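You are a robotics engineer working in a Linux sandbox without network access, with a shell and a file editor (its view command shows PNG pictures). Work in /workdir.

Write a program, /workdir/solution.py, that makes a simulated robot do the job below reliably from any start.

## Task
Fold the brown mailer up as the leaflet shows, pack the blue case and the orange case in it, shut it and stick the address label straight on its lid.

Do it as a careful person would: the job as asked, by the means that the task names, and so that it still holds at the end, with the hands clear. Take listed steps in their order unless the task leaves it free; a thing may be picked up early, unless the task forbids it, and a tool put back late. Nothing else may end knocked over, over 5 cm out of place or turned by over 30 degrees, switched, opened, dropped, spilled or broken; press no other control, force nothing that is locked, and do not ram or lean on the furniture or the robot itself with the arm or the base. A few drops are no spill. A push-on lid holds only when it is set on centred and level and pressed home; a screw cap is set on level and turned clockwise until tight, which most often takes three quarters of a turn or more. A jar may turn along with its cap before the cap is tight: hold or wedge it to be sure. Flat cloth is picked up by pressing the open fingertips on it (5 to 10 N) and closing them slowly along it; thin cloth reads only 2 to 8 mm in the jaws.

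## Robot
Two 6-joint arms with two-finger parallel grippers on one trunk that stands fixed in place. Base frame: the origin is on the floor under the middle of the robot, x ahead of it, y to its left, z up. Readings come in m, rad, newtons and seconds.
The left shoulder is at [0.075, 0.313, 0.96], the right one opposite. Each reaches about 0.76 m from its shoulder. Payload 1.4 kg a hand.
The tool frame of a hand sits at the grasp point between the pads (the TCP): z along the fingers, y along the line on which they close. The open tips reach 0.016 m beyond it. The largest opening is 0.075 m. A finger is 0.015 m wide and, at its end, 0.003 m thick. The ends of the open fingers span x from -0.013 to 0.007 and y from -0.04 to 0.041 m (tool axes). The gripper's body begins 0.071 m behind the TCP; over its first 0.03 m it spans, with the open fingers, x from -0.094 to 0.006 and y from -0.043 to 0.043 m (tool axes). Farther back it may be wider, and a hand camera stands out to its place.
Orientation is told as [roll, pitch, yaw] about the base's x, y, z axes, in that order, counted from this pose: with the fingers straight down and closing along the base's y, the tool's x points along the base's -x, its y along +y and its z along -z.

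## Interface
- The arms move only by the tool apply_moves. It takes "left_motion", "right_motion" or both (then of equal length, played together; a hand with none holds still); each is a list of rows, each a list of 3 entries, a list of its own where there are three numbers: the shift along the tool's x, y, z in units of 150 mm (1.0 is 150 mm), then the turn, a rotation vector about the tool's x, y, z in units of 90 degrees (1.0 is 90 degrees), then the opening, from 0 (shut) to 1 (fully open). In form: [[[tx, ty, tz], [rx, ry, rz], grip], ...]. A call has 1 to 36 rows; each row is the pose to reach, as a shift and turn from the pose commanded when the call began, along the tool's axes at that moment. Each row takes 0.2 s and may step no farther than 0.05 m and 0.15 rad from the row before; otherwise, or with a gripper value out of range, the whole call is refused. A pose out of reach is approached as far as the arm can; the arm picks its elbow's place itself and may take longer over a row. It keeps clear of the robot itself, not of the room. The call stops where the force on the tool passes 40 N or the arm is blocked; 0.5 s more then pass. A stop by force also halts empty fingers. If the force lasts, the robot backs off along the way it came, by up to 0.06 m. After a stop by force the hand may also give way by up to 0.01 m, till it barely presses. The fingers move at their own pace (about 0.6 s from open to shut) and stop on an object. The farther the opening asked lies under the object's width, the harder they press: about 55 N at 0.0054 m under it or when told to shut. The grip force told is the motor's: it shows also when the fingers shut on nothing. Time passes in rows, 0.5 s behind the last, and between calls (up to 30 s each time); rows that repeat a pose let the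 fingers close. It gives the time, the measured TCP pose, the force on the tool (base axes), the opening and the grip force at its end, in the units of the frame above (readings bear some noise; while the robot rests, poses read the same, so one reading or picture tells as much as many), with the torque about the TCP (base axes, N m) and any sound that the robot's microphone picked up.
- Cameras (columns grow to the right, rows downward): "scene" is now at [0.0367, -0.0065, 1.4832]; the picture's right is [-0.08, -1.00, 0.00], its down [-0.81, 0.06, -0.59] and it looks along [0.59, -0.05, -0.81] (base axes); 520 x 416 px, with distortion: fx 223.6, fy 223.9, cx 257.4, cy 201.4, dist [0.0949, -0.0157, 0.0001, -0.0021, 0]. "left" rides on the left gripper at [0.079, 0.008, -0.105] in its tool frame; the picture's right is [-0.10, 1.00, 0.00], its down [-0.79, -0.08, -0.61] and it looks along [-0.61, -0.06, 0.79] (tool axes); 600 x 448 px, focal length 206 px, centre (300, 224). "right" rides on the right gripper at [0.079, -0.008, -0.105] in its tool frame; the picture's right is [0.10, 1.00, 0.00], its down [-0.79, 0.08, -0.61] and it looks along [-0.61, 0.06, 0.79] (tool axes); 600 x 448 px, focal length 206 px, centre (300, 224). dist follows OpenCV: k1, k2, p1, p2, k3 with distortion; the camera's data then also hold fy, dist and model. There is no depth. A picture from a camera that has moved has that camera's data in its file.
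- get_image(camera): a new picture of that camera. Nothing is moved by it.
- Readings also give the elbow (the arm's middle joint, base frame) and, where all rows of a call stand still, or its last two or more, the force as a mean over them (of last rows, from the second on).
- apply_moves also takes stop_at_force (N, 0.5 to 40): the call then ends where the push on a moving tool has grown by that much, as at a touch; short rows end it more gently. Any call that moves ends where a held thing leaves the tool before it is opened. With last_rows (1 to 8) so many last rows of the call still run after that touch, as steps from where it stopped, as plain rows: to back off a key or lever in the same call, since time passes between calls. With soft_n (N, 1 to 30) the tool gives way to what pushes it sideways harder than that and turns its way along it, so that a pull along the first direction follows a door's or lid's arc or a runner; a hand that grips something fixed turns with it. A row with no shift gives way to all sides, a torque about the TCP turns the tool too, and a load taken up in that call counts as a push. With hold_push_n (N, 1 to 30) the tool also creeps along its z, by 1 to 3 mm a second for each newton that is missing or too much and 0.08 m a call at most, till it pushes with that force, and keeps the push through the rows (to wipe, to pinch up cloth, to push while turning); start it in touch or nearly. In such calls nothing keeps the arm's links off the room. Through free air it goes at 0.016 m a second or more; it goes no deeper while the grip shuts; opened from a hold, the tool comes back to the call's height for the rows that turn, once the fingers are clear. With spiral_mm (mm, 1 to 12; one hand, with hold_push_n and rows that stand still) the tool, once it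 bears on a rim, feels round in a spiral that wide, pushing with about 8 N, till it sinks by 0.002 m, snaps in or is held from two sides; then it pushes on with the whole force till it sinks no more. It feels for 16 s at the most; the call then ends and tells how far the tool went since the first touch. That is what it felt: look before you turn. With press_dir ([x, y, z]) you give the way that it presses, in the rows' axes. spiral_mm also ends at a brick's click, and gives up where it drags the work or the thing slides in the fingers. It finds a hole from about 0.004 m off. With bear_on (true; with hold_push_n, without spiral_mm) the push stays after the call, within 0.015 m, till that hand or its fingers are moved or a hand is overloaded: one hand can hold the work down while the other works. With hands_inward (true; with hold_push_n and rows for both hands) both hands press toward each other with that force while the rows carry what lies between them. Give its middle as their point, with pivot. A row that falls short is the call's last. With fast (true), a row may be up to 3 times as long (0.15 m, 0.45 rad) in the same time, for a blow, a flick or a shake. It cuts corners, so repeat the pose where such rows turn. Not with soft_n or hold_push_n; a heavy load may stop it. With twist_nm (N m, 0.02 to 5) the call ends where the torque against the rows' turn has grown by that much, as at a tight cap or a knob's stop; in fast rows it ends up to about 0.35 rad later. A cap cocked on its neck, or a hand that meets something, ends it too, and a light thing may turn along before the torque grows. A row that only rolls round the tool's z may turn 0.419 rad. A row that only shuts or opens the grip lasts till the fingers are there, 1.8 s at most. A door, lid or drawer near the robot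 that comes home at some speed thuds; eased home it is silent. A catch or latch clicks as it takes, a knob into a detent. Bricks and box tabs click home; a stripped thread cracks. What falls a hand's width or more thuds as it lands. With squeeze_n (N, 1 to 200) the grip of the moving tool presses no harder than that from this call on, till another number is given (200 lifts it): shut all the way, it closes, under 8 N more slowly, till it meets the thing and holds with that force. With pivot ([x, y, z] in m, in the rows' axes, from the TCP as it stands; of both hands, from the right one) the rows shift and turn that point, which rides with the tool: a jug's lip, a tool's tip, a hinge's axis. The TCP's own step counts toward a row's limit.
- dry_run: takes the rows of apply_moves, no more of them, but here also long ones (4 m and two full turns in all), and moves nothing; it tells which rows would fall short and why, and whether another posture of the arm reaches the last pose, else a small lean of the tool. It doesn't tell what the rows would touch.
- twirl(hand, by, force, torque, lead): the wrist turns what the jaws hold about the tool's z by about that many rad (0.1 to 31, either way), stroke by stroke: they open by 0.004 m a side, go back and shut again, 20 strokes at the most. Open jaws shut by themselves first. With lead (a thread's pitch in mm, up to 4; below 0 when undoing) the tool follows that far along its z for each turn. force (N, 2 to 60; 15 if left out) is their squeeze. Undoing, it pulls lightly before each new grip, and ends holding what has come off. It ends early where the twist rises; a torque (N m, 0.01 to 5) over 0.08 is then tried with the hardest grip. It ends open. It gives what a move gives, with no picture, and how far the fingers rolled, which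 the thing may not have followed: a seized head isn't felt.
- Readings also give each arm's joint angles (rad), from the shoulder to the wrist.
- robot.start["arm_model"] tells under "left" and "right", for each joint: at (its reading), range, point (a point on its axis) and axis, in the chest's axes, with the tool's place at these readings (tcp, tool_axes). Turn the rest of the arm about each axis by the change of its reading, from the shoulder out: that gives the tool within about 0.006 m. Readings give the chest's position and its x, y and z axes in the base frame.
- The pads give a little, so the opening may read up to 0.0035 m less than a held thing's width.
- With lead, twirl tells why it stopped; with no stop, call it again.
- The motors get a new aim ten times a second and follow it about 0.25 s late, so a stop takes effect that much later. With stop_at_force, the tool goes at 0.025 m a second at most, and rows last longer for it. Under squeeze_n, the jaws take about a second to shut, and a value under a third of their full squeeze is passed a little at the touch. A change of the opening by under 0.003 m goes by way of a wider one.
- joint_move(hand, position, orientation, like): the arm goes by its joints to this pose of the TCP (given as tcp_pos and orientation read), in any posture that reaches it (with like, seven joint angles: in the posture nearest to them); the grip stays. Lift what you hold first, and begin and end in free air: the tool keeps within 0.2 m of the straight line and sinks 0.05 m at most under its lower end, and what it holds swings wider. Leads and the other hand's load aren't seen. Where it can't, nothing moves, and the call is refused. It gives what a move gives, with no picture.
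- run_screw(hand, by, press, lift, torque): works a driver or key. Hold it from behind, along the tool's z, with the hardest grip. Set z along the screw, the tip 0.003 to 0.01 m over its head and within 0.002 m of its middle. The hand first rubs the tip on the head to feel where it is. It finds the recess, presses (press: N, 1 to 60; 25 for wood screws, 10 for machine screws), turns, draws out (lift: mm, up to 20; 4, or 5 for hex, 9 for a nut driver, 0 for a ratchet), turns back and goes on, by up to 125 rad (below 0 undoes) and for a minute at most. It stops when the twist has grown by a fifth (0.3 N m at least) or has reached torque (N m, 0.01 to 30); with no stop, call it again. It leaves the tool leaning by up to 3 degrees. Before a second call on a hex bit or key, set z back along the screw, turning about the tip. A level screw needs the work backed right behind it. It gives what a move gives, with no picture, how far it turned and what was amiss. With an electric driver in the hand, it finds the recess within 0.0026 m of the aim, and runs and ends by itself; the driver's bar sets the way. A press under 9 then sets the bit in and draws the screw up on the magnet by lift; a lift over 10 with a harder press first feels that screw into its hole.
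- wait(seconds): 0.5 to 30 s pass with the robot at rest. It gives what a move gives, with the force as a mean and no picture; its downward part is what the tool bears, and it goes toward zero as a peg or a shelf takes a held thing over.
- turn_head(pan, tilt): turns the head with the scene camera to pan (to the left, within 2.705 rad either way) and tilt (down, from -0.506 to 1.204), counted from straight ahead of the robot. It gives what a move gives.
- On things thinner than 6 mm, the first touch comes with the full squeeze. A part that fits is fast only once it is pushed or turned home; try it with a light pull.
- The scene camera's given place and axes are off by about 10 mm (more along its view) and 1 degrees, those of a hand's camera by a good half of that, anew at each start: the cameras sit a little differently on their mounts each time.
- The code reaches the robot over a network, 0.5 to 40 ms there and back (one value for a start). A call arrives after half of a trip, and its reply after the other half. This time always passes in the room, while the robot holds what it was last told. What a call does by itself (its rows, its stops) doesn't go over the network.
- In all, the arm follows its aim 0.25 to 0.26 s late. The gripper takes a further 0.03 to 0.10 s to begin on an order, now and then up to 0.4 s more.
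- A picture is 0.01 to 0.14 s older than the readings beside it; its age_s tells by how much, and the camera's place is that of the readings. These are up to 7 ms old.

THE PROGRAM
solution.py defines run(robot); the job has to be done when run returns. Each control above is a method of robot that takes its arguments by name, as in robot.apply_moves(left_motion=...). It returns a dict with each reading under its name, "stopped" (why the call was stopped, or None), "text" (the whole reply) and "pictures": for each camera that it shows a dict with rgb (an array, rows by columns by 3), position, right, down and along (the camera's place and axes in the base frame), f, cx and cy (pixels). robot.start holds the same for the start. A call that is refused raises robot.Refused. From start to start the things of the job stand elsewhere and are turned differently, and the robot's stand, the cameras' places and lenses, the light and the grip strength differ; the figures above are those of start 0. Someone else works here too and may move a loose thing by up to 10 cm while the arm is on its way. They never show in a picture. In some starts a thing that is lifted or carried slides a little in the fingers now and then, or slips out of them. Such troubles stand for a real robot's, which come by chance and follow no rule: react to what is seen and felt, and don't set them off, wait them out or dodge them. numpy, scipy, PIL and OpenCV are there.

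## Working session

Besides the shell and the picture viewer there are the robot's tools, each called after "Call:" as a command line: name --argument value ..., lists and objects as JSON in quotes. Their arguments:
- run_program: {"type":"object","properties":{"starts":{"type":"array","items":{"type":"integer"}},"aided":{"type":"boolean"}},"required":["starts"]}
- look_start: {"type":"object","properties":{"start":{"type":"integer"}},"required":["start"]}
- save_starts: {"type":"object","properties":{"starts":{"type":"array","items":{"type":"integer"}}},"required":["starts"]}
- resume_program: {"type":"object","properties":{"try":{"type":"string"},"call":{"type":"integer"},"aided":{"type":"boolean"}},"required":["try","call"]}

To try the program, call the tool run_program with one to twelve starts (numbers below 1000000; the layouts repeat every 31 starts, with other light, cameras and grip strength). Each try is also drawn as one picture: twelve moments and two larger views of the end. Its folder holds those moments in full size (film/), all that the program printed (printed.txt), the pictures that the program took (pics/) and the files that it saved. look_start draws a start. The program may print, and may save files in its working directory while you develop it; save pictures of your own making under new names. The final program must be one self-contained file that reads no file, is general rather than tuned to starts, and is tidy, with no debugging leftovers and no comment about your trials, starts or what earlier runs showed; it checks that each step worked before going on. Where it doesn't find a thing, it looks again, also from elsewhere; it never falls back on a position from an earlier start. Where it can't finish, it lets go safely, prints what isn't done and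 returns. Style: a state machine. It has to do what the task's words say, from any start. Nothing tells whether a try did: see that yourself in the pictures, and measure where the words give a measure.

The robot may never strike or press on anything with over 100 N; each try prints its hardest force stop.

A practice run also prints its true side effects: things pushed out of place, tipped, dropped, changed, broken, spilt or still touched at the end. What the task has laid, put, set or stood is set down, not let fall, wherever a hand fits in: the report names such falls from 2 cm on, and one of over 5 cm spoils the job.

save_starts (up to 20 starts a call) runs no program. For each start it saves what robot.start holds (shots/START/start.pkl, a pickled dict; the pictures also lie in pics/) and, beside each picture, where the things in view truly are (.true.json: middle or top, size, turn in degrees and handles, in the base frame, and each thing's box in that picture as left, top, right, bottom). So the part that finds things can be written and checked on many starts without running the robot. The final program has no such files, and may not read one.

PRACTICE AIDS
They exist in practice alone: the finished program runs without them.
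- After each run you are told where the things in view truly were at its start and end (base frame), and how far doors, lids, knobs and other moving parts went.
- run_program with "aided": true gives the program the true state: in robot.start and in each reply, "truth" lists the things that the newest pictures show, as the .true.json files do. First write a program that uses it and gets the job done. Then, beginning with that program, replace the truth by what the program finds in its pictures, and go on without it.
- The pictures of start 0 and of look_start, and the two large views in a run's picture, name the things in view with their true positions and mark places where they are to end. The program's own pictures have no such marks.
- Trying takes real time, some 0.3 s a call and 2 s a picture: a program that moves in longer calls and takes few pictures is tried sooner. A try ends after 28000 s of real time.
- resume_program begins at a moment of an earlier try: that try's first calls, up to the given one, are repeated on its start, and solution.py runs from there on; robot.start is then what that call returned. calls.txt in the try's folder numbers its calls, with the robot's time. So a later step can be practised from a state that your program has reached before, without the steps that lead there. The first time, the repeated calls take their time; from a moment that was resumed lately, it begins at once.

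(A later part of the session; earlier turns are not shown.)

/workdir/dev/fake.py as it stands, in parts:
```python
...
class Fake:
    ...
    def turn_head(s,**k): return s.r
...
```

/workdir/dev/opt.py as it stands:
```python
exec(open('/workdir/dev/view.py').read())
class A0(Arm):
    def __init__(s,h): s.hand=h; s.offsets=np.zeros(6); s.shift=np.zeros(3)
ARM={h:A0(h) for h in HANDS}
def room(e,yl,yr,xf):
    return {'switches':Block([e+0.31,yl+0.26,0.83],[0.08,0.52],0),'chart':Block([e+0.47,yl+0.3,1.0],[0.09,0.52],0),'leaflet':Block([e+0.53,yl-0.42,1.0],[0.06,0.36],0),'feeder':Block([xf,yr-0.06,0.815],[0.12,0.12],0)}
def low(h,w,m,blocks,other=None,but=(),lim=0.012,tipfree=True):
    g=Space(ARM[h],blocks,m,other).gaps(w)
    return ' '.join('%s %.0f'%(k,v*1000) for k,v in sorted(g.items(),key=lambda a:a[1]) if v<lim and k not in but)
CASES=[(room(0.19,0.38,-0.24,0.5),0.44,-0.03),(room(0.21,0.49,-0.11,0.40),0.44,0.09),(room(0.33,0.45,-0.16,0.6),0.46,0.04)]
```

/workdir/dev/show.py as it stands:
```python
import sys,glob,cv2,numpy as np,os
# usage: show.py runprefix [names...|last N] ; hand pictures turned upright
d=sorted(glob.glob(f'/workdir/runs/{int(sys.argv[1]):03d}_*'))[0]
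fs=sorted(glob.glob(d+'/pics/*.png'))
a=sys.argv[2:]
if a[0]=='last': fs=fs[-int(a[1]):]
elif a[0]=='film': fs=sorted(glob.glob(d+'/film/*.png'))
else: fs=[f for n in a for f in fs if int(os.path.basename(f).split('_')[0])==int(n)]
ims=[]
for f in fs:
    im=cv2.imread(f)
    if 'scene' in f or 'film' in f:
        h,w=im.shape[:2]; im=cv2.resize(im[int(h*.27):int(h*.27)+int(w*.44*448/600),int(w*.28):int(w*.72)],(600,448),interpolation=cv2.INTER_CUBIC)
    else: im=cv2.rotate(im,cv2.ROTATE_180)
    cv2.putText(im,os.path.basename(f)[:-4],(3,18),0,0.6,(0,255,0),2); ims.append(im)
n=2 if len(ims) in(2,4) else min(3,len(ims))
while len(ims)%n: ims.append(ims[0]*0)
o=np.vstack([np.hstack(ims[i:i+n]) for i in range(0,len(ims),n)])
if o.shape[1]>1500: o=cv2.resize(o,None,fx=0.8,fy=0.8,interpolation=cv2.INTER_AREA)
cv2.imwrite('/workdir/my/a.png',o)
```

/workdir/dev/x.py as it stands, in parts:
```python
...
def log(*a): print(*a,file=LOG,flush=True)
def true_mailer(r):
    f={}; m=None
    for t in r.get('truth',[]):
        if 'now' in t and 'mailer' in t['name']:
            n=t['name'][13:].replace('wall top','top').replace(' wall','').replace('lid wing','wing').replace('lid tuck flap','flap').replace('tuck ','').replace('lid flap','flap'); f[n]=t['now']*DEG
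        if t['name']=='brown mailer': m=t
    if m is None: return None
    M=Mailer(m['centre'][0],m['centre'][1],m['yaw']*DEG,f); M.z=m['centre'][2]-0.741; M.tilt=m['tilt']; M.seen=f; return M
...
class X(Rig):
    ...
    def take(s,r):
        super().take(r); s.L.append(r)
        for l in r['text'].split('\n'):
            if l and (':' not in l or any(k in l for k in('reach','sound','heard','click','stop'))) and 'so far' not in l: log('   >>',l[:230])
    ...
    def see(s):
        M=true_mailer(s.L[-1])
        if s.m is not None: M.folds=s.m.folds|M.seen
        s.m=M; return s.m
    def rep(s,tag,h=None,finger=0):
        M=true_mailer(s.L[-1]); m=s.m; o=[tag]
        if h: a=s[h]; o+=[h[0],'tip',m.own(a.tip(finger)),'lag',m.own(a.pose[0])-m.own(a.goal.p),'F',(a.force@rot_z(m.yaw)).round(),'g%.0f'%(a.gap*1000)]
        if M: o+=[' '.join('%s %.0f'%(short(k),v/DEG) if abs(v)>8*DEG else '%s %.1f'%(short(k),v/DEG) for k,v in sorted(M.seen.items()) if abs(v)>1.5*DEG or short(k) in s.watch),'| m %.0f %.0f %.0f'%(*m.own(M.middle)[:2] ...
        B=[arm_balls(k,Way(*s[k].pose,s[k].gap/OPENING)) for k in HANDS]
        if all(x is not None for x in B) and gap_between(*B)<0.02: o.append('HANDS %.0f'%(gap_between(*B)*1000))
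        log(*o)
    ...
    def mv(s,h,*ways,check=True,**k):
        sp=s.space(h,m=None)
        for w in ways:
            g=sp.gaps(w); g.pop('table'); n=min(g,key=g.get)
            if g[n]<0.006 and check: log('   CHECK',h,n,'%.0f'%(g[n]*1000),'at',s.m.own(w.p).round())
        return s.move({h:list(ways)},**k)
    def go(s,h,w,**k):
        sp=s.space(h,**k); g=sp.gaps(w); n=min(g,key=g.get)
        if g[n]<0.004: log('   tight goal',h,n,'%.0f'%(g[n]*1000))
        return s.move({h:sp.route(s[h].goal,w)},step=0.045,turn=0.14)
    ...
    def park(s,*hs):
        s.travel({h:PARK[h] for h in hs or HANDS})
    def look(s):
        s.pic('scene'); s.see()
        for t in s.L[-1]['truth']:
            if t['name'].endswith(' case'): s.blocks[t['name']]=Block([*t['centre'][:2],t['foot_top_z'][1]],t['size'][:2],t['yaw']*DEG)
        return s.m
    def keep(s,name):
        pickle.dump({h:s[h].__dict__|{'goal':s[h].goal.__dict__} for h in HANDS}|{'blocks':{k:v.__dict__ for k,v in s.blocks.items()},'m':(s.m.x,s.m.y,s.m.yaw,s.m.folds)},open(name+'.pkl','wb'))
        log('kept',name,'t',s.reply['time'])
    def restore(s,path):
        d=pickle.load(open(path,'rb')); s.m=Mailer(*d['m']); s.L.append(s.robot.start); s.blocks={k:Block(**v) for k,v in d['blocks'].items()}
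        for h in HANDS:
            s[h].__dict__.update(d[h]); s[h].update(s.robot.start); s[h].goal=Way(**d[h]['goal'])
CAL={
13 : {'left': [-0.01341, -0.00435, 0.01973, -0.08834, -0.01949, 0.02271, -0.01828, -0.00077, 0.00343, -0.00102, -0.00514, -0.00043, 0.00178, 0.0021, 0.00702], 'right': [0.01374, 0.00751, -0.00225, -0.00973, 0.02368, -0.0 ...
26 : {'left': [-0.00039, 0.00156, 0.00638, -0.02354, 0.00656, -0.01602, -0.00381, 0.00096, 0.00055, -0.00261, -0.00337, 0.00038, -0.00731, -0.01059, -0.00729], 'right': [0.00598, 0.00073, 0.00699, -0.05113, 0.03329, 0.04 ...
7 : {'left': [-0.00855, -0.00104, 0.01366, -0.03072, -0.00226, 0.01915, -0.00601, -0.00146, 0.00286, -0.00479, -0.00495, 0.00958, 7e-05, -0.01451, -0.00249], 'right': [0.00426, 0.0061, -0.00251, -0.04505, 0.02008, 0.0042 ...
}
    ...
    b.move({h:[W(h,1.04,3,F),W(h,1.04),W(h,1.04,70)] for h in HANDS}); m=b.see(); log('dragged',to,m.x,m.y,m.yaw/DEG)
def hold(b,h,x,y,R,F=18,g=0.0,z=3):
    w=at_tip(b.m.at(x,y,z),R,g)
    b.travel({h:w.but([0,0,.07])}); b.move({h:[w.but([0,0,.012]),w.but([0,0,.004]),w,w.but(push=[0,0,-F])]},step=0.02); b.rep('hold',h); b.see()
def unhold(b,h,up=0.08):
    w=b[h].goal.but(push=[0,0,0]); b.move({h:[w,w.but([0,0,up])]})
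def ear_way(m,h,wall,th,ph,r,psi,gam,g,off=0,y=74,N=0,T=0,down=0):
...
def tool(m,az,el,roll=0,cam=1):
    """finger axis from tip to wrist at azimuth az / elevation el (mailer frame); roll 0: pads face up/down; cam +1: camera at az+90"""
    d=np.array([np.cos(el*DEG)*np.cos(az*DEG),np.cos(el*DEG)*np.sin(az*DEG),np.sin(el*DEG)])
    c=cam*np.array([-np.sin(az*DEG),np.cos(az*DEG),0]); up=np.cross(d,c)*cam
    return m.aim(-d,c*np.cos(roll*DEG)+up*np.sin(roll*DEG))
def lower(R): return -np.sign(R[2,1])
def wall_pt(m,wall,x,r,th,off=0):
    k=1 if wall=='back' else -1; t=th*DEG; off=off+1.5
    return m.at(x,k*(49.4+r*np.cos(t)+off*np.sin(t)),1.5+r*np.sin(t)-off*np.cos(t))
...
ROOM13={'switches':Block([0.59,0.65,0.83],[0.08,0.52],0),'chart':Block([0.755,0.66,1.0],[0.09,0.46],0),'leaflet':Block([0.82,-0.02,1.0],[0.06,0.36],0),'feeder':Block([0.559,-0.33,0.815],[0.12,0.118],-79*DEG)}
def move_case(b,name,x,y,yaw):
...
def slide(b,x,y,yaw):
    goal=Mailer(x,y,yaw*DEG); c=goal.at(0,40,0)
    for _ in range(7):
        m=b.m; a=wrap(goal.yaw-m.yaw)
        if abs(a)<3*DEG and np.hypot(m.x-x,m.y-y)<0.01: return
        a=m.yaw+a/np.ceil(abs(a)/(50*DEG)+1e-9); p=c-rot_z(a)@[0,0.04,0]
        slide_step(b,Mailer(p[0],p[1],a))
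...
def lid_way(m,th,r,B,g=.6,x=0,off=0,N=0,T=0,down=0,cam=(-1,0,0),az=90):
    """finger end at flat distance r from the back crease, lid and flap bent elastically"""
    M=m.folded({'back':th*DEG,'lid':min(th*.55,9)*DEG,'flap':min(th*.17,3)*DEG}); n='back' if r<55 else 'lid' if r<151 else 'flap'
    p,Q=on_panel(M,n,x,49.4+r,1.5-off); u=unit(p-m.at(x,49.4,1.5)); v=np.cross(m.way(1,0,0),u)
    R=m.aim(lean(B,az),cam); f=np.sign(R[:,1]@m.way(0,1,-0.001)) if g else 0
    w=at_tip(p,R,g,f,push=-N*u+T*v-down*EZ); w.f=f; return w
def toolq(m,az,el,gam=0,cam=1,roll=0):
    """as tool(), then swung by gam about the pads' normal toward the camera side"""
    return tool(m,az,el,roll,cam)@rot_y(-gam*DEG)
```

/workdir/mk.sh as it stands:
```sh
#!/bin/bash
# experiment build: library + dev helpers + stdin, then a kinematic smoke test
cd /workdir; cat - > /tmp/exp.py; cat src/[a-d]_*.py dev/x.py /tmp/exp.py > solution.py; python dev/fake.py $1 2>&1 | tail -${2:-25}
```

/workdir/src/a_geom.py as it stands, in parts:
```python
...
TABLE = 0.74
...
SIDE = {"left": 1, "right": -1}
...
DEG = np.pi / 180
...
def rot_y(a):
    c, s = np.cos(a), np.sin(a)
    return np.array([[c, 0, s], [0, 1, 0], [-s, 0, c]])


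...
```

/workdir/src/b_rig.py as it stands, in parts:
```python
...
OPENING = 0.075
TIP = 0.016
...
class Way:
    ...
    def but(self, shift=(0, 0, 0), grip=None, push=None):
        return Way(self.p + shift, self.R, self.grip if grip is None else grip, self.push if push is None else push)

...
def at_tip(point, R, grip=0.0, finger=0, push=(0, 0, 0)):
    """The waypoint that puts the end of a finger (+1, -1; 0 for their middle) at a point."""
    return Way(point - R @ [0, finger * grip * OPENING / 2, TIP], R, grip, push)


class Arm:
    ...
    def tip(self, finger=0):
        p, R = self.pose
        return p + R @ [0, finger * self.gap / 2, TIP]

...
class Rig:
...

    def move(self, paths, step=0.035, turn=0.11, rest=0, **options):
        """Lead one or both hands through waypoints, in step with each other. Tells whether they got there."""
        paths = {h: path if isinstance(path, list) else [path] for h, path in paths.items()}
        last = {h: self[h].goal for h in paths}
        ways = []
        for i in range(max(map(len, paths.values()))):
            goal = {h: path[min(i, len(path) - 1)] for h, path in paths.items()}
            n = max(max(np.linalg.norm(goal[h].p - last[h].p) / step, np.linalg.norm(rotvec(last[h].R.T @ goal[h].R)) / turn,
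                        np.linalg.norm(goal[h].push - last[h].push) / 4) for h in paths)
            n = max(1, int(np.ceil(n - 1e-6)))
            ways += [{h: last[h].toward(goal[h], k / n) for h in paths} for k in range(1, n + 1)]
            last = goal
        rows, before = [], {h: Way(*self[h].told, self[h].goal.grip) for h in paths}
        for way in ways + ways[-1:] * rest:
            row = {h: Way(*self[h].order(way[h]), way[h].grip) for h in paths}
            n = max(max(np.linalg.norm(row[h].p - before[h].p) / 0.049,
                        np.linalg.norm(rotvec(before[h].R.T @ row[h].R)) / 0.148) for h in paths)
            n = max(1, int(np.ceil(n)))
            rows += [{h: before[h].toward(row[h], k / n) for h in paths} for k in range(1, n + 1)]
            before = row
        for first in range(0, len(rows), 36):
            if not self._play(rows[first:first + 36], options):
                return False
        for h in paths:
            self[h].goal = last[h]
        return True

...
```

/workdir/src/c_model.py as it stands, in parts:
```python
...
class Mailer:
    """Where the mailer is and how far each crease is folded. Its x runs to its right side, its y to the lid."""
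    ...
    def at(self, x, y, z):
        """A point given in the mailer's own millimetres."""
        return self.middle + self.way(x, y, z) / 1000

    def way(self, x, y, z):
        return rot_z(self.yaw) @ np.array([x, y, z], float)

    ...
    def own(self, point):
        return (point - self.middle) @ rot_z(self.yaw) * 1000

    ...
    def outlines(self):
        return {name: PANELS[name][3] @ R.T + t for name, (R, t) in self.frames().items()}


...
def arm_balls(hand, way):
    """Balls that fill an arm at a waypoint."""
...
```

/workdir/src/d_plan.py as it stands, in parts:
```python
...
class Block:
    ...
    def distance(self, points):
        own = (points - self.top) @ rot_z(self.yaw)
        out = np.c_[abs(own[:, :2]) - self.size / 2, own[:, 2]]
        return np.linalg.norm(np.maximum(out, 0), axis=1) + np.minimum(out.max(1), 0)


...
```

```bash
cd /workdir && ./mk.sh <<'E'
def run(robot):
    b=X(robot,CAL[13]); b.restore('/workdir/runs/040_start13/base.pkl'); m=b.m; b.watch=('back','lid','flap')
    hold(b,'right',0,-32,toolq(m,-90,50,15,-1),16); b.look(); m=b.m; h='left'; b.keep('held')
    def W(th,r,B,gam=0,off=0,**k):
        w=lid_way(m,th,r,B,off=off,**k); tip=w.p+w.R@[0,w.f*w.grip*OPENING/2,TIP]
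        return at_tip(tip,w.R@rot_y(-gam*DEG),w.grip,w.f,w.push)
    f=lid_way(m,0,100,8).f
    b.go(h,W(0,209,8,off=-30))
    def ang():
        M=true_mailer(b.L[-1]); a=np.cumsum([M.seen.get(k,0) for k in('back','lid','flap')]); return '%.1f %.1f %.1f end %.2f'%(*[M.seen.get(k,9)/DEG for k in('back','lid','flap')],np.sin(a)@[55,95.5,48])
    for top,B,gam,down in ((9,40,25,2),(9,30,25,2),(6,40,25,2),(9,40,0,2),(12,40,25,4),(0,35,25,5),(9,48,25,1)):
        if top:
            b.mv(h,W(0,209,8,off=-6),W(0,209,8,down=2),W(0,198.6,8,N=2,down=2.5),W(0,198.6,8,N=3.5,down=2.5),step=0.012)
            b.mv(h,W(top/2,198.6,8,off=1,N=3.5,T=top/24),W(top,198.6,8,off=1,N=3.5,T=top/12),W(top/2,198.6,8,off=1,N=3),W(2,212,8),step=0.03)
        a1=ang()
        b.mv(h,W(4,215,B,gam),W(0,208,B,gam,down=down),W(0,198,B,gam,down=down,N=1),W(0,186,B,gam,down=down,N=2),step=0.012); log(top,B,gam,down,'|',a1,'|',ang(),m.own(b[h].tip(f)),m.own(true_mailer(b.L[-1]).middle)[:2])
        b.mv(h,W(0,212,B,gam),W(0,212,8,off=-25),W(0,185,8,off=-20),W(0,185,8,off=-2,down=5),W(0,185,8,off=-20),W(0,209,8,off=-15),step=0.03); log('    flat',ang())
E
```

```text
fake time 67
```

Call:
resume_program --try "runs/040_start13" --call 28 --aided true

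```text
start 13: the program ran to its end; ended at 146 s after 30 calls; force stops 3, the hardest at 40 N; side effects: none; picture: runs/042_start13/film.png
truly, at the start (base frame, m): brown mailer middle [0.431, -0.007, 0.741], turned -88.0 degrees; blue case middle [0.578, 0.268, 0.748], turned 11.0 degrees; brown mailer inside top [0.435, -0.006, 0.743], turned -88.0 degrees; orange case middle [0.593, 0.175, 0.748], turned 90.0 degrees; address label middle [0.512, -0.339, 0.815], turned -79.0 degrees; brown mailer right front ear middle [0.359, -0.11, 0.741], turned to -0.0 degrees (shut 90.0, open 0.0); brown mailer right outer wall middle [0.434, -0.118, 0.741], turned to -0.0 degrees (shut 90.0, open 0.0); brown mailer front wall middle [0.354, -0.009, 0.741], turned to 0.0 degrees (shut 90.0, open 0.0); brown mailer right wall top middle [0.435, -0.148, 0.741], turned to -0.0 degrees (shut 90.0, open 0.0); brown mailer left front ear middle [0.352, 0.092, 0.741], turned to -0.0 degrees (shut 90.0, open 0.0); brown mailer right inner wall middle [0.436, -0.178, 0.741], turned to -0.0 degrees (shut 90.0, open 0.0); brown mailer left inner wall middle [0.426, 0.165, 0.741], turned to -0.0 degrees (shut 90.0, open 0.0); brown mailer left wall top middle [0.427, 0.135, 0.741], turned to -0.0 degrees (shut 90.0, open 0.0); brown mailer left outer wall middle [0.428, 0.104, 0.741], turned to -0.0 degrees (shut 90.0, open 0.0); brown mailer right back ear middle [0.51, -0.106, 0.741], turned to 0.0 degrees (shut 90.0, open 0.0); brown mailer back wall middle [0.508, -0.004, 0.741], turned to -0.0 degrees (shut 90.0, open 0.0)
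truly, at the end (base frame, m): brown mailer middle [0.424, 0.031, 0.742], turned -2.0 degrees; blue case middle [0.607, 0.296, 0.748], turned 7.0 degrees; brown mailer inside top [0.424, 0.035, 0.743], turned -2.0 degrees; orange case middle [0.328, 0.332, 0.748], turned 0.0 degrees; brown mailer tuck flap middle [0.432, 0.255, 0.742], turned to -0.0 degrees (shut 90.0, open 0.0); brown mailer front wall middle [0.421, -0.046, 0.742], turned to 0.1 degrees (shut 90.0, open 0.0); brown mailer back wall middle [0.427, 0.108, 0.742], turned to 0.0 degrees (shut 90.0, open 0.0); brown mailer lid middle [0.429, 0.183, 0.742], turned to 0.0 degrees (shut 90.0, open 0.0); brown mailer left front ear middle [0.32, -0.041, 0.742], turned to 0.1 degrees (shut 90.0, open 0.0); brown mailer left outer wall middle [0.313, 0.035, 0.741], turned to -0.0 degrees (shut 90.0, open 0.0); brown mailer right front ear middle [0.522, -0.048, 0.742], turned to 0.1 degrees (shut 90.0, open 0.0); brown mailer right outer wall middle [0.535, 0.027, 0.742], turned to 0.0 degrees (shut 90.0, open 0.0); brown mailer right lid wing middle [0.521, 0.18, 0.742], turned to 0.6 degrees (shut 90.0, open 0.0); brown mailer left back ear middle [0.325, 0.11, 0.742], turned to 0.1 degrees (shut 90.0, open 0.0); brown mailer left wall top middle [0.282, 0.036, 0.741], turned to -0.0 degrees (shut 90.0, open 0.0); brown mailer right back ear middle [0.528, 0.103, 0.742], turned to 0.0 degrees (shut 90.0, open 0.0)
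truly, parts that move: brown mailer right front ear turns from 90 (shut) to 0 (open) degrees: -0 at the start, -0 to 0.1 on the way, 0.1 at the end; brown mailer right outer wall turns from 90 (shut) to 0 (open) degrees: -0 at the start, -0 to -0 on the way, 0 at the end; brown mailer front wall turns from 90 (shut) to 0 (open) degrees: 0 at the start, 0 to 0.1 on the way, 0.1 at the end; brown mailer right wall top turns from 90 (shut) to 0 (open) degrees: -0 at the start, -0.1 to -0 on the way, -0.1 at the end; brown mailer left front ear turns from 90 (shut) to 0 (open) degrees: -0 at the start, -0 to 0.1 on the way, 0.1 at the end; brown mailer right inner wall turns from 90 (shut) to 0 (open) degrees: -0 at the start, -0 to -0 on the way, -0 at the end; brown mailer left inner wall turns from 90 (shut) to 0 (open) degrees: -0 at the start, -0 to -0 on the way, -0 at the end; brown mailer left wall top turns from 90 (shut) to 0 (open) degrees: -0 at the start, -0 to -0 on the way, -0 at the end
```

```bash
cd /workdir && ./l
```

```text
hold r tip [ -3.3 -34.1   0.8] lag [-3.2 -1.9 -2.1] F [ 1. -3. 18.] g0 back -0.0 | m -0 1 0 
kept held t 83.6
9 40 25 2 | 0.0 -0.1 1.2 end 0.75 | 0.0 -0.1 0.8 end 0.42 [  0.7 246.    0.7] [0. 0.]
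    flat 0.0 -0.0 -0.0 end 0.00
9 30 25 2 | 0.0 -0.1 1.2 end 0.75 | 0.0 -0.0 0.9 end 0.75 [ -2.9 245.8   0.6] [ 0. -1.]
    flat -0.0 -0.0 -0.0 end 0.00
6 40 25 2 | -0.0 0.0 0.5 end 0.42 | -0.0 0.0 0.5 end 0.42 [  0.3 245.8   0.5] [ 0. -1.]
    flat 0.0 -0.1 0.0 end -0.25
   >> the left forearm leant on something, up to 7 N
9 40 0 2 | -0.0 0.1 1.3 end 1.34 | -0.0 0.0 0.8 end 0.67 [  5.8 244.3   0.5] [ 0. -1.]
    flat 0.0 -0.0 -0.0 end 0.00
   >> stopped in row 11 (left hand): the force on the tool passed its limit at 40 N (the readings are from after the stop); the commanded pose is now the measured one
12 40 25 4 | 0.1 -0.1 1.1 end 1.02 | 0.1 -0.1 1.1 end 1.02 [ -7.1 256.2   0.3] [0. 0.]
    flat 0.1 -0.1 0.0 end 0.10
   >> stopped in row 10 (left hand): the force on the tool passed its limit at 40 N (the readings are from after the stop); the commanded pose is now the measured one
0 35 25 5 | 0.1 -0.1 0.0 end 0.10 | 0.1 -0.1 0.0 end 0.10 [ -6.3 254.6   1. ] [0. 0.]
    flat 0.1 -0.1 0.0 end 0.10
   >> stopped in row 12 (left hand): the force on the tool passed its limit at 40 N (the readings are from after the stop); the commanded pose is now the measured one
9 48 25 1 | 0.0 0.0 -0.0 end 0.00 | 0.0 0.0 -0.0 end 0.00 [ -1.9 242.2   0.6] [  0.6 -17. ]
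    flat 0.0 0.0 -0.0 end 0.00
58 145.7 s apply_moves
```

```bash
cd /workdir && sed -i 's/np.linalg.norm(goal\[h\].push - last\[h\].push) \/ 4)/np.linalg.norm(goal[h].push - last[h].push) \/ ramp)/; s/def move(self, paths, step=0.035, turn=0.11, rest=0, \*\*options)/def move(self, paths, step=0.035, turn=0.11, ramp=2.0, rest=0, **options)/' src/b_rig.py && cat runs/042_start13/calls.txt | sed -n 28,33p && ./mk.sh <<'E'
def run(robot):
    b=X(robot,CAL[13]); b.restore('/workdir/runs/042_start13/held.pkl'); m=b.m; b.watch=('back','lid','flap'); h='left'
    def W(th,r,B,gam=0,off=0,**k):
        w=lid_way(m,th,r,B,off=off,x=-15,**k); tip=w.p+w.R@[0,w.f*w.grip*OPENING/2,TIP]
        return at_tip(tip,w.R@rot_y(-gam*DEG),w.grip,w.f,w.push)
    f=lid_way(m,0,100,8).f
    def ang():
        M=true_mailer(b.L[-1]); a=np.cumsum([M.seen.get(k,0) for k in('back','lid','flap')]); return '%.1f %.1f %.1f end %.0f'%(*[M.seen.get(k,9)/DEG for k in('back','lid','flap')],np.sin(a)@[55,95.5,48])
    b.go(h,W(0,209,8,off=-30))
    for B,B1,gam,N,step in ((40,40,0,3,0.02),(45,45,25,3,0.02),(25,25,0,3,0.02),(8,8,0,3,0.03),(8,-20,0,3,0.02),(40,40,0,1.8,0.02),(30,55,0,3,0.02),(40,40,0,3,0.008)):
        b.mv(h,W(0,207,B,gam,off=-12),step=0.03,check=False); b.mv(h,W(0,207,B,gam,off=-3),W(0,206,B,gam,down=2),W(0,198.6,B,gam,N=1.5,down=2),W(0,198.6,B,gam,N=N,down=2),step=0.006,ramp=1,check=False); t0=m.own(b[h].tip(f))
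        b.mv(h,*[W(th,198.6,B+(B1-B)*th/16,gam,off=1,N=N,T=min(th/12,1.2)) for th in (4,8,12,16)],step=step); a1=ang(); t1=m.own(b[h].tip(f))
        b.mv(h,W(8,198.6,B1,gam,off=1,N=N-1),W(6,222,B,gam),step=0.03); log(B,B1,gam,N,step,'|',t0,a1,t1,'|',ang(),m.own(true_mailer(b.L[-1]).middle)[:2])
        b.mv(h,W(6,222,8,off=-35),W(0,185,8,off=-45),W(0,185,8,off=-8),step=0.03); b.mv(h,W(0,185,8,off=-2,down=4),W(0,185,8,off=-8),W(0,209,8,off=-15),step=0.01); log('    flat',ang())
E
```

```text
28 76.9 s get_image
29 81.3 s apply_moves
30 83.6 s apply_moves
31 83.6 s get_image
32 87.1 s apply_moves
33 88.6 s apply_moves
fake time 88
```

Call:
resume_program --try "runs/042_start13" --call 31 --aided true

```text
start 13: the program ran to its end; ended at 173 s after 49 calls; force stops 0; side effects: pin mailer is still touched; picture: runs/043_start13/film.png
truly, at the start (base frame, m): brown mailer middle [0.431, -0.007, 0.741], turned -88.0 degrees; blue case middle [0.578, 0.268, 0.748], turned 11.0 degrees; brown mailer inside top [0.435, -0.006, 0.743], turned -88.0 degrees; orange case middle [0.593, 0.175, 0.748], turned 90.0 degrees; address label middle [0.512, -0.339, 0.815], turned -79.0 degrees; brown mailer right front ear middle [0.359, -0.11, 0.741], turned to -0.0 degrees (shut 90.0, open 0.0); brown mailer right outer wall middle [0.434, -0.118, 0.741], turned to -0.0 degrees (shut 90.0, open 0.0); brown mailer front wall middle [0.354, -0.009, 0.741], turned to 0.0 degrees (shut 90.0, open 0.0); brown mailer right wall top middle [0.435, -0.148, 0.741], turned to -0.0 degrees (shut 90.0, open 0.0); brown mailer left front ear middle [0.352, 0.092, 0.741], turned to -0.0 degrees (shut 90.0, open 0.0); brown mailer right inner wall middle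 [0.436, -0.178, 0.741], turned to -0.0 degrees (shut 90.0, open 0.0); brown mailer left inner wall middle [0.426, 0.165, 0.741], turned to -0.0 degrees (shut 90.0, open 0.0); brown mailer left wall top middle [0.427, 0.135, 0.741], turned to -0.0 degrees (shut 90.0, open 0.0); brown mailer left outer wall middle [0.428, 0.104, 0.741], turned to -0.0 degrees (shut 90.0, open 0.0); brown mailer right back ear middle [0.51, -0.106, 0.741], turned to 0.0 degrees (shut 90.0, open 0.0); brown mailer back wall middle [0.508, -0.004, 0.741], turned to -0.0 degrees (shut 90.0, open 0.0)
truly, at the end (base frame, m): brown mailer middle [0.424, 0.048, 0.741], turned -2.0 degrees; blue case middle [0.607, 0.296, 0.748], turned 7.0 degrees; brown mailer inside top [0.424, 0.052, 0.743], turned -2.0 degrees; orange case middle [0.328, 0.332, 0.748], turned 0.0 degrees; brown mailer front wall middle [0.421, -0.029, 0.742], turned to 0.1 degrees (shut 90.0, open 0.0); brown mailer tuck flap middle [0.433, 0.272, 0.742], turned to 0.1 degrees (shut 90.0, open 0.0); brown mailer lid middle [0.43, 0.2, 0.742], turned to -0.4 degrees (shut 90.0, open 0.0); brown mailer left front ear middle [0.32, -0.024, 0.742], turned to 0.1 degrees (shut 90.0, open 0.0); brown mailer right front ear middle [0.523, -0.032, 0.742], turned to 0.1 degrees (shut 90.0, open 0.0); brown mailer left outer wall middle [0.313, 0.052, 0.742], turned to 0.0 degrees (shut 90.0, open 0.0); brown mailer back wall middle [0.427, 0.125, 0.742], turned to 0.2 degrees (shut 90.0, open 0.0); brown mailer right outer wall middle [0.535, 0.044, 0.742], turned to 0.0 degrees (shut 90.0, open 0.0); brown mailer left lid wing middle [0.338, 0.204, 0.742], turned to 0.2 degrees (shut 90.0, open 0.0); brown mailer right lid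 wing middle [0.522, 0.197, 0.742], turned to 0.1 degrees (shut 90.0, open 0.0); brown mailer left wall top middle [0.282, 0.053, 0.742], turned to -0.0 degrees (shut 90.0, open 0.0); brown mailer right wall top middle [0.566, 0.042, 0.742], turned to -0.1 degrees (shut 90.0, open 0.0)
truly, parts that move: brown mailer right front ear turns from 90 (shut) to 0 (open) degrees: -0 at the start, -0 to 0.1 on the way, 0.1 at the end; brown mailer right outer wall turns from 90 (shut) to 0 (open) degrees: -0 at the start, -0 to -0 on the way, 0 at the end; brown mailer front wall turns from 90 (shut) to 0 (open) degrees: 0 at the start, 0 to 0.1 on the way, 0.1 at the end; brown mailer right wall top turns from 90 (shut) to 0 (open) degrees: -0 at the start, -0.1 to -0 on the way, -0.1 at the end; brown mailer left front ear turns from 90 (shut) to 0 (open) degrees: -0 at the start, -0 to 0.1 on the way, 0.1 at the end; brown mailer right inner wall turns from 90 (shut) to 0 (open) degrees: -0 at the start, -0 to -0 on the way, -0 at the end; brown mailer left inner wall turns from 90 (shut) to 0 (open) degrees: -0 at the start, -0 to -0 on the way, -0 at the end; brown mailer left wall top turns from 90 (shut) to 0 (open) degrees: -0 at the start, -0 to -0 on the way, -0 at the end
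```

```bash
cd /workdir && ./l
```

```text
40 40 0 3 0.02 | [-15.3 245.1   0.5] -0.0 0.0 -0.0 end 0 [-16.5 216.4  82.9] | -0.0 0.0 -0.0 end 0 [0. 0.]
    flat -0.0 0.0 -0.0 end 0
45 45 25 3 0.02 | [-16.7 246.3   0.9] -0.0 -0.0 -0.0 end 0 [-20.6 216.4  81.4] | -0.0 -0.0 -0.0 end 0 [0. 0.]
    flat -0.0 0.0 -0.0 end 0
25 25 0 3 0.02 | [-15.6 245.2  -0.4] 0.0 -0.0 0.4 end 0 [-16.8 215.9  81.5] | 0.0 -0.0 0.4 end 0 [0. 0.]
    flat 0.0 -0.0 -0.0 end 0
8 8 0 3 0.03 | [-16.6 245.8  -1.3] 0.3 0.7 0.8 end 3 [-13.6 216.   80. ] | 0.3 0.7 0.8 end 3 [0. 0.]
    flat 0.0 -0.0 -0.0 end 0
8 -20 0 3 0.02 | [-16.9 245.6  -1.7] 0.3 -0.5 1.0 end 1 [-12.  214.7  75.9] | 0.3 -0.5 1.0 end 1 [0. 0.]
    flat 0.3 -0.5 0.1 end -0
40 40 0 1.8 0.02 | [-13.3 248.    0. ] 0.3 -0.5 0.1 end -0 [-14.8 222.   83.1] | 0.3 -0.5 0.1 end -0 [0. 0.]
    flat 0.3 -0.5 0.2 end -0
30 55 0 3 0.02 | [-15.5 245.    0.1] 0.3 -0.4 0.2 end 0 [-13.7 221.9  81.1] | 0.3 -0.4 0.2 end 0 [0. 0.]
    flat 0.3 -0.4 0.1 end 0
40 40 0 3 0.008 | [-16.3 245.2   0.2] 0.3 -0.4 0.1 end 0 [-16.  217.9  82.4] | 0.3 -0.4 0.1 end 0 [0. 0.]
    flat 0.2 -0.4 0.1 end -0
80 173.3 s apply_moves
```

```bash
cd /workdir && grep -l "raised" runs/*/log.txt; for r in $(grep -l "raised" runs/*/log.txt); do echo $r; grep -B4 -A0 "^raised" $r | cut -c1-210; done | head -50; echo; sed -n 1,14p runs/037_start13/log.txt | cut -c1-200
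```

```text
runs/019_start13/log.txt
runs/020_start13/log.txt
runs/021_start13/log.txt
runs/019_start13/log.txt
hold r tip [56.3 -2.4  3.8] lag [ 1.2 -2.3  0.9] F [ 1.5  0.6 17.3] gap 0.2  m [-1.  0.  1.] (-88.0, 0)
up l tip [-193.6   21.6   17.5] lag [ 2.3 -2.2  0.3] F [-2.3  1.1 -0.6] gap 45.2 liw 3.3 low 5 lwt 3.8 m [0. 0. 1.] (-88.0, 0)
released l tip [-206.6   21.8    7.1] lag [-1.5 -2.1 -0.9] F [0.  0.6 0.5] gap 45.3 liw 1.2 low 0.6 lwt 1.1 m [0. 0. 1.] (-88.0, 0)
in l tip [-192.9   22.3   -0.5] lag [ 2.1 -1.7 -1.8] F [-2.8 -0.7  0. ] gap 45.3 liw 1.2 low 1.1 lwt 1.1 m [0. 0. 1.] (-88.0, 0)
raised l tip [-112.5   24.2   33.3] lag [-6.   0.1 -3.8] F [-2.1 -0.3 -0.2] gap 45.3 liw 2.8 low 51 lwt 4.2 m [0. 0. 1.] (-88.0, 0)
runs/020_start13/log.txt
hold r tip [ 71.1 -22.1   4. ] lag [ 2.9 -2.   1.2] F [ 0.3  0.2 18.4] gap 0.2  m [-1.  0.  1.] (-88.0, 0)
up l tip [-194.    22.    16.2] lag [ 1.9 -1.9 -0.9] F [-1.8  0.4 -0.6] gap 45.5 liw 2.9 low 5 lwt 3.4 m [0. 0. 1.] (-88.0, 0)
released l tip [-206.4   20.6    5.9] lag [-1.3 -3.2 -1.9] F [ 0.6  1.5 -0.6] gap 45.4 liw 1.3 low 0.7 lwt 1.2 m [0. 0. 1.] (-88.0, 0)
in l tip [-192.2   20.7   -0.1] lag [ 2.9 -3.1 -1.5] F [-2.7  0.5  2.2] gap 45.4 liw 1.2 low 1.3 lwt 1.2 m [0. 1. 1.] (-88.0, 0)
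raised l tip [-112.9   23.3   32.1] lag [-6.2 -0.7 -4.8] F [-0.9  0.1 -0.7] gap 45.8 liw 3.5 low 50 lwt 4.8 rbe 0.4 rfe 0.4 row 0.6 m [0. 1. 1.] (-89.0, 0)
runs/021_start13/log.txt
hold r tip [ 69.8 -22.6   3.8] lag [ 1.7 -2.5  0.9] F [ 1.1 -0.1 19.4] gap 0.2  m [-1.  1.  1.] (-88.0, 0)
up l tip [-194.3   21.9   15.6] lag [ 1.8 -2.  -1.5] F [-2.6 -0.7 -0.2] gap 45.8 liw 2.8 low 5 lwt 3.3 m [0. 0. 1.] (-88.0, 0)
released l tip [-206.7   20.1    5.1] lag [-1.6 -3.7 -2.8] F [-0.5  0.7 -0.2] gap 45.4 liw 1.3 low 0.8 lwt 1.2 m [0. 0. 1.] (-88.0, 0)
in l tip [-192.7   22.2   -0.3] lag [ 2.3 -1.8 -1.6] F [-2.3 -1.6  2.4] gap 45.4 liw 1.3 low 1.1 lwt 1.2 m [0. 0. 1.] (-88.0, 0)
raised l tip [-112.8   23.9   33.7] lag [-6.2 -0.1 -3.2] F [-1.9 -0.6 -1.5] gap 45.8 liw 2.7 low 51 lwt 4.2 rbe 0.5 rfe 0.5 row 0.6 m [0. 0. 2.] (-89.0, 0)

hold r tip [ -2.4 -86.9   0.9] lag [-2.4 -1.7 -2. ] F [-0. -1. 14.] g0 back -0.0 front 0.0 | m 0 0 0 
in l tip [ -2.8 245.9  -1.1] lag [-2.6 -2.1 -2.3] F [1. 5. 3.] g45 back -0.0 flap -0.0 front 0.0 lid -0.0 | m 0 0 0 
up l tip [ -2.2 244.2  28.1] lag [-1.9 -2.2  2.8] F [-4.  4. -0.] g45 back 3.3 flap 0.2 front 1.8 lid 3.3 | m 0 0 0 z2 t2
released l tip [  2.6 259.8  10.3] lag [2.5 0.3 0.6] F [ 3.  0. -0.] g45 back -0.2 flap 0.2 front 0.1 lid 0.1 | m 0 0 0 
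   >> the left forearm leant on something, up to 27 N
   >> stopped in row 10 (left hand): the arm was blocked (forearm on something outside); the commanded pose is now the measured one
under l tip [  8.6 238.4   5.4] lag [0. 0. 0.] F [-0. -0. -0.] g45 back -0.2 flap 0.2 front 0.1 lid 0.1 | m -0 1 0 
kept under t 60.3
   >> the left forearm leant on something, up to 11 N
pinched l tip [  9.9 231.7  13.7] lag [9.4 2.5 5.9] F [ 4.  1. -1.] g0 back -0.2 flap 0.2 front 0.1 lid 0.1 | m -0 1 0 
   >> left hand out of reach, approached as far as the arm can: row 2 (row 2: joint 4 at its end (1 is at the shoulder); short by 0.024 m and 0.035 rad)
   >> the left forearm leant on something, up to 9 N
lift 10 l tip [ 10.6 228.6  18. ] lag [0. 0. 0.] F [ 4.  1. -1.] g0 back -0.2 flap 0.2 front 0.1 lid 0.1 | m -0 1 0 
   >> left hand out of reach, approached as far as the arm can: row 1 (row 1: joint 4 at its end (1 is at the shoulder); short by 0.011 m and 0.017 rad)
```

```bash
cd /workdir && cat >> dev/x.py <<'E'
def chain_way(m,h,th,r,B,gam=0,off=0,g=0.6,N=0,T=0,down=0,y=-24):
    """lower pad's end r from the side crease along the straight chain at th"""
    s=-SIDE[h]; t=th*DEG; R=toolq(m,90-90*s,90-B,gam,-s); f=lower(R) if B<=89 else 0
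    if B<0: f=lower(toolq(m,90-90*s,80,gam,-s))
    w=at_tip(m.at(s*(83.3+r*np.cos(t)+off*np.sin(t)),y,1.5+r*np.sin(t)-off*np.cos(t)),R,g,f,push=m.way(-s*(N*np.cos(t)+T*np.sin(t)),0,T*np.cos(t)-N*np.sin(t)-down)); w.f=f; return w
def front_way(m,th,r,el,gam=30,x=20,off=0,g=0.3,T=0,N=0,down=0,az=-90):
    t=th*DEG; R=toolq(m,az,el,gam,1); f=lower(toolq(m,az,45,gam,1))
    w=at_tip(wall_pt(m,'front',x,r,th,off-1.5),R,g,f,push=m.way(0,N*np.cos(t)+T*np.sin(t),T*np.cos(t)-N*np.sin(t)-down)); w.f=f; return w
E
cat > /tmp/a.py <<'E'
exec(open('/workdir/dev/opt.py').read())
for (bl,X,Y),X in zip(CASES,(0.425,0.44,0.46)):
  for yaw in (-90,-75,-60):
    m=Mailer(X,Y+0.02,yaw*DEG); print('---',X,Y,yaw,'card', {k:round(v.distance(np.vstack(list(m.outlines().values()))).min()*1000) for k,v in bl.items()})
    print(' chain',[low('left',chain_way(m,'left',0,r,B,gam),None,bl,but=['table']) for r,B,gam in((120,10,0),(120,42,0),(100,48,0))])
    print(' front',[low('right',front_way(m,3,r,45,gam),None,bl,but=['table']) for r,gam in((65,20),(65,35),(40,20))])
E
python /tmp/a.py
```

```text
--- 0.425 -0.03 -90 card {'switches': 191, 'chart': 274, 'leaflet': 17, 'feeder': 30}
 chain ['', '', '']
 front ['trunk 6', 'trunk 3', '']
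--- 0.425 -0.03 -75 card {'switches': 192, 'chart': 276, 'leaflet': 14, 'feeder': 28}
 chain ['', '', '']
 front ['', '', '']
--- 0.425 -0.03 -60 card {'switches': 200, 'chart': 256, 'leaflet': 24, 'feeder': 36}
 chain ['', '', '']
 front ['', '', '']
--- 0.44 0.09 -90 card {'switches': 182, 'chart': 268, 'leaflet': 22, 'feeder': 19}
 chain ['', '', '']
 front ['trunk 8', '', '']
--- 0.44 0.09 -75 card {'switches': 184, 'chart': 267, 'leaflet': 19, 'feeder': 17}
 chain ['', '', '']
 front ['', 'feeder -2', '']
--- 0.44 0.09 -60 card {'switches': 190, 'chart': 247, 'leaflet': 29, 'feeder': 49}
 chain ['', '', '']
 front ['feeder -15', 'feeder -22', 'feeder -4']
--- 0.46 0.04 -90 card {'switches': 214, 'chart': 335, 'leaflet': 122, 'feeder': 42}
 chain ['', '', '']
 front ['', '', '']
--- 0.46 0.04 -75 card {'switches': 231, 'chart': 312, 'leaflet': 119, 'feeder': 34}
 chain ['', '', '']
 front ['', '', '']
--- 0.46 0.04 -60 card {'switches': 206, 'chart': 281, 'leaflet': 129, 'feeder': 32}
 chain ['', '', '']
 front ['', '', '']
```

```bash
cd /workdir && python - <<'E'
s=open('dev/x.py').read()
a=s.index('def hold(b'); b=s.index('def unhold')
s=s[:a]+'''def hold(b,h,x,y,R,F=16,g=0.0,z=3):
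    w=at_tip(b.m.at(x,y,z),R,g)
    b.go(h,w.but([0,0,.025])); b.move({h:[w.but([0,0,.01]),w.but([0,0,.004]),w,w.but(push=[0,0,-2]),w.but(push=[0,0,-F])]},step=0.008,ramp=3); b.rep('hold',h); b.see()
'''+s[b:]
s=s.replace("def unhold(b,h,up=0.08):\n    w=b[h].goal.but(push=[0,0,0]); b.move({h:[w,w.but([0,0,up])]})","def unhold(b,h,up=0.03):\n    w=b[h].goal.but(push=[0,0,0]); b.move({h:[w,w.but([0,0,up])]},ramp=5)")
s+='''
def scoop_chain(b,h):
    m=b.m; W=lambda *a,**k:chain_way(m,h,*a,**k); f=W(0,0,10).f
    b.go(h,W(0,123,10,off=-25))
    b.mv(h,W(0,122,10,off=-5),W(0,122,10,down=1.5),W(0,115,10,N=2,down=2),W(0,115,10,N=3.5,down=2),step=0.007,ramp=1)
    b.mv(h,W(0,115,10,N=3),W(9,115,10,N=3,T=.5),W(3,115,10,N=2),W(3,124,10),step=0.01); b.rep('released',h,f)
    b.mv(h,W(3,128,42),step=0.02); b.mv(h,W(0,124,42,down=1.2),W(0,112,42,N=1,down=1.2),W(1,102,48,N=1,down=1.2),step=0.005,ramp=1); b.rep('under',h,f)
    return W
'''
open('dev/x.py','w').write(s)
E
./mk.sh <<'E'
def run(robot):
    b=X(robot,CAL[13]); b.blocks=dict(ROOM13); b.see(); b.park(); b.take(robot.turn_head(pan=0,tilt=1.0)); b.look(); b.watch=('liw','low','lwt','front')
    move_case(b,'orange case',0.325,0.35,0); b.look(); move_case(b,'blue case',0.60,0.30,90); b.look()
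    slide(b,0.43,0.04,-85); b.park(); b.look(); b.keep('base')
    hold(b,'right',40,-10,tool(b.m,-20,62,0,-1)); m=b.m
    W=scoop_chain(b,'left'); unhold(b,'right'); b.keep('under')
    b.mv('left',W(20,105,50,T=.3),step=0.015); b.rep('lifted','left',W(0,0,10).f)
    V=lambda *a,**k:front_way(m,*a,**k); f=V(0,0,45).f
    b.go('right',V(10,70,45)); b.mv('right',V(3,66,45),V(3,42,45),step=0.012); b.look(); b.rep('front in','right',f); b.m=m
    b.mv('left',W(3,105,50),W(3,130,45),W(15,130,45)); b.rep('down','right',f)
    hold(b,'left',-10,30,tool(m,170,58,0,1)); b.keep('front')
E
```

```text
fake time 134
```

Call:
run_program --starts '[13]' --aided true

```text
start 13: the program ran to its end; ended at 99 s after 40 calls; force stops 1, the hardest at 40 N; side effects: pin mailer is still touched; picture: runs/044_start13/film.png
truly, at the start (base frame, m): brown mailer middle [0.431, -0.007, 0.741], turned -88.0 degrees; blue case middle [0.578, 0.268, 0.748], turned 11.0 degrees; brown mailer inside top [0.435, -0.006, 0.743], turned -88.0 degrees; orange case middle [0.593, 0.175, 0.748], turned 90.0 degrees; address label middle [0.512, -0.339, 0.815], turned -79.0 degrees; brown mailer right front ear middle [0.359, -0.11, 0.741], turned to -0.0 degrees (shut 90.0, open 0.0); brown mailer right outer wall middle [0.434, -0.118, 0.741], turned to -0.0 degrees (shut 90.0, open 0.0); brown mailer front wall middle [0.354, -0.009, 0.741], turned to 0.0 degrees (shut 90.0, open 0.0); brown mailer right wall top middle [0.435, -0.148, 0.741], turned to -0.0 degrees (shut 90.0, open 0.0); brown mailer left front ear middle [0.352, 0.092, 0.741], turned to -0.0 degrees (shut 90.0, open 0.0); brown mailer right inner wall middle [0.436, -0.178, 0.741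], turned to -0.0 degrees (shut 90.0, open 0.0); brown mailer left inner wall middle [0.426, 0.165, 0.741], turned to -0.0 degrees (shut 90.0, open 0.0); brown mailer left wall top middle [0.427, 0.135, 0.741], turned to -0.0 degrees (shut 90.0, open 0.0); brown mailer left outer wall middle [0.428, 0.104, 0.741], turned to -0.0 degrees (shut 90.0, open 0.0); brown mailer right back ear middle [0.51, -0.106, 0.741], turned to 0.0 degrees (shut 90.0, open 0.0); brown mailer back wall middle [0.508, -0.004, 0.741], turned to -0.0 degrees (shut 90.0, open 0.0)
truly, at the end (base frame, m): brown mailer middle [0.437, 0.023, 0.741], turned -85.0 degrees; blue case middle [0.61, 0.298, 0.748], turned 9.0 degrees; brown mailer inside top [0.441, 0.024, 0.743], turned -85.0 degrees; orange case middle [0.327, 0.348, 0.751], turned 1.0 degrees; address label middle [0.512, -0.339, 0.815], turned -79.0 degrees; brown mailer front wall middle [0.361, 0.016, 0.742], turned to 0.1 degrees (shut 90.0, open 0.0); brown mailer back wall middle [0.514, 0.031, 0.741], turned to 0.0 degrees (shut 90.0, open 0.0); brown mailer left back ear middle [0.503, 0.131, 0.742], turned to 0.1 degrees (shut 90.0, open 0.0); brown mailer left outer wall middle [0.427, 0.134, 0.742], turned to 0.1 degrees (shut 90.0, open 0.0); brown mailer right front ear middle [0.371, -0.085, 0.742], turned to 0.6 degrees (shut 90.0, open 0.0); brown mailer left wall top middle [0.424, 0.165, 0.742], turned to 0.6 degrees (shut 90.0, open 0.0); brown mailer left front ear middle [0.352, 0.117, 0.742], turned to 0.1 degrees (shut 90.0, open 0.0); brown mailer lid middle [0.589, 0.038, 0.742], turned to 0.1 degrees (shut 90.0, open 0.0); brown mailer left lid wing middle [0.581, 0.129, 0.742], turned to 0.0 degrees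 (shut 90.0, open 0.0); brown mailer left inner wall middle [0.421, 0.195, 0.742], turned to 0.8 degrees (shut 90.0, open 0.0); brown mailer right back ear middle [0.522, -0.07, 0.742], turned to 0.4 degrees (shut 90.0, open 0.0)
truly, parts that move: brown mailer right front ear turns from 90 (shut) to 0 (open) degrees: -0 at the start, -0 to 0.6 on the way, 0.6 at the end; brown mailer right outer wall turns from 90 (shut) to 0 (open) degrees: -0 at the start, -0 to 1.3 on the way, 0.6 at the end; brown mailer front wall turns from 90 (shut) to 0 (open) degrees: 0 at the start, 0 to 0.1 on the way, 0.1 at the end; brown mailer right wall top turns from 90 (shut) to 0 (open) degrees: -0 at the start, -0.1 to 0.2 on the way, 0.2 at the end; brown mailer left front ear turns from 90 (shut) to 0 (open) degrees: -0 at the start, -0 to 0.1 on the way, 0.1 at the end; brown mailer right inner wall turns from 90 (shut) to 0 (open) degrees: -0 at the start, -0 to 0.1 on the way, 0.1 at the end; brown mailer left inner wall turns from 90 (shut) to 0 (open) degrees: -0 at the start, -0 to 1.1 on the way, 0.8 at the end; brown mailer left wall top turns from 90 (shut) to 0 (open) degrees: -0 at the start, -0.1 to 1 on the way, 0.6 at the end
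```

```bash
cd /workdir && ./l
```

```text
orange case (np.float64(0.011717916522094723), (-24, 0))
gap 0.0437
blue case (0.011337217455485727, (-24, 9))
gap 0.0004
slid {'left': (-170, 0), 'right': (170, 0)} to 0.430 0.040 -85 got 0.435 0.037 -86 {'left': array([-1.3,  6. , -1.4]), 'right': array([0.2, 4. , 1.7])}
kept base t 64.0
hold r tip [ 42.1 -12.5   0.4] lag [ 1.9 -2.4 -2.5] F [ 2. -1. 19.] g0 front 0.1 | m 0 0 0 
released l tip [-208.1  -26.5    7.5] lag [-0.8 -2.3 -0.5] F [ 0. -0. -1.] g45 front 0.1 | m 0 0 0 
under l tip [-193.8  -22.5   -0.2] lag [-7.5  1.4 -3.4] F [-1. -2.  2.] g45 front 0.1 | m 0 0 0 
kept under t 84.3
lifted l tip [-183.1  -22.3   38.5] lag [-1.   1.6  1.1] F [-0.  0. -1.] g45 front 0.1 lo 2.2 | m 11 2 1 z17 t6
   >> stopped in row 3 (right hand): the force on the tool passed its limit at 40 N (the readings are from after the stop); the commanded pose is now the measured one
front in r tip [   2.3 -116.     6.9] lag [0. 0. 0.] F [ 0. -1.  1.] g22 front 0.1 | m 0 0 0 
down r tip [  18.3 -115.1    6.8] lag [-0.1 -0.2 -0.1] F [ 0. -0.  0.] g22 front 0.1 | m 14 1 1 
hold l tip [-12.9  27.2   0.4] lag [-2.6 -2.7 -2.4] F [-0. -1. 18.] g0 front 0.1 | m 14 1 1 
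kept front t 98.8
40 98.8 s apply_moves
```

```bash
cd /workdir && cat > /tmp/a.py <<'E'
exec(open('/workdir/dev/opt.py').read())
m=Mailer(0.435,0.037,-86*DEG)
for th,r in((10,70),(3,66),(3,42)):
    w=front_way(m,th,r,45); B=arm_balls('right',w); z=(B[:,2]-B[:,3]-TABLE)*1000; i=np.argsort(z)[:4]; print(w.f,m.own(w.p+w.R@[0,w.f*w.grip*.0375,TIP]),i,z[i],z[-36:].round())
E
python /tmp/a.py; python dev/show.py 44 last 1; sed -n 33,37p runs/044_start13/calls.txt
```

```text
1.0 [  20.  -118.3   13.7] [3 2 7 1] [10.4 11.6 11.9 12.8] [115. 102.  89.  76. 107.  94.  81.  68.  99.  86.  73.  60.  91.  78.  65.  52.  85.  99. 114. 129.  84.  77.  70.  62.  46. 147. 166. 163. 153. 186. 219. 252. 284. 317. 350. 383.]
1.0 [  20.  -115.3    5. ] [3 2 7 1] [1.7 2.9 3.2 4.1] [107.  93.  81.  67.  99.  85.  72.  59.  90.  77.  64.  51.  83.  69.  57.  43.  76.  90. 105. 121.  75.  68.  61.  54.  37. 138. 158. 155. 145. 178. 211. 244. 277. 310. 343. 376.]
1.0 [ 20.  -91.3   3.7] [3 2 7 1] [0.5 1.6 2.  2.8] [105.  92.  79.  66.  97.  84.  71.  58.  89.  76.  63.  50.  81.  68.  55.  42.  75.  89. 104. 119.  74.  67.  60.  53.  36. 137. 157. 153. 143. 176. 208. 241. 274. 307. 339. 372.]
33 84.3 s apply_moves
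34 85.5 s apply_moves
35 91.6 s apply_moves
36 92.9 s apply_moves
37 92.9 s get_image
```

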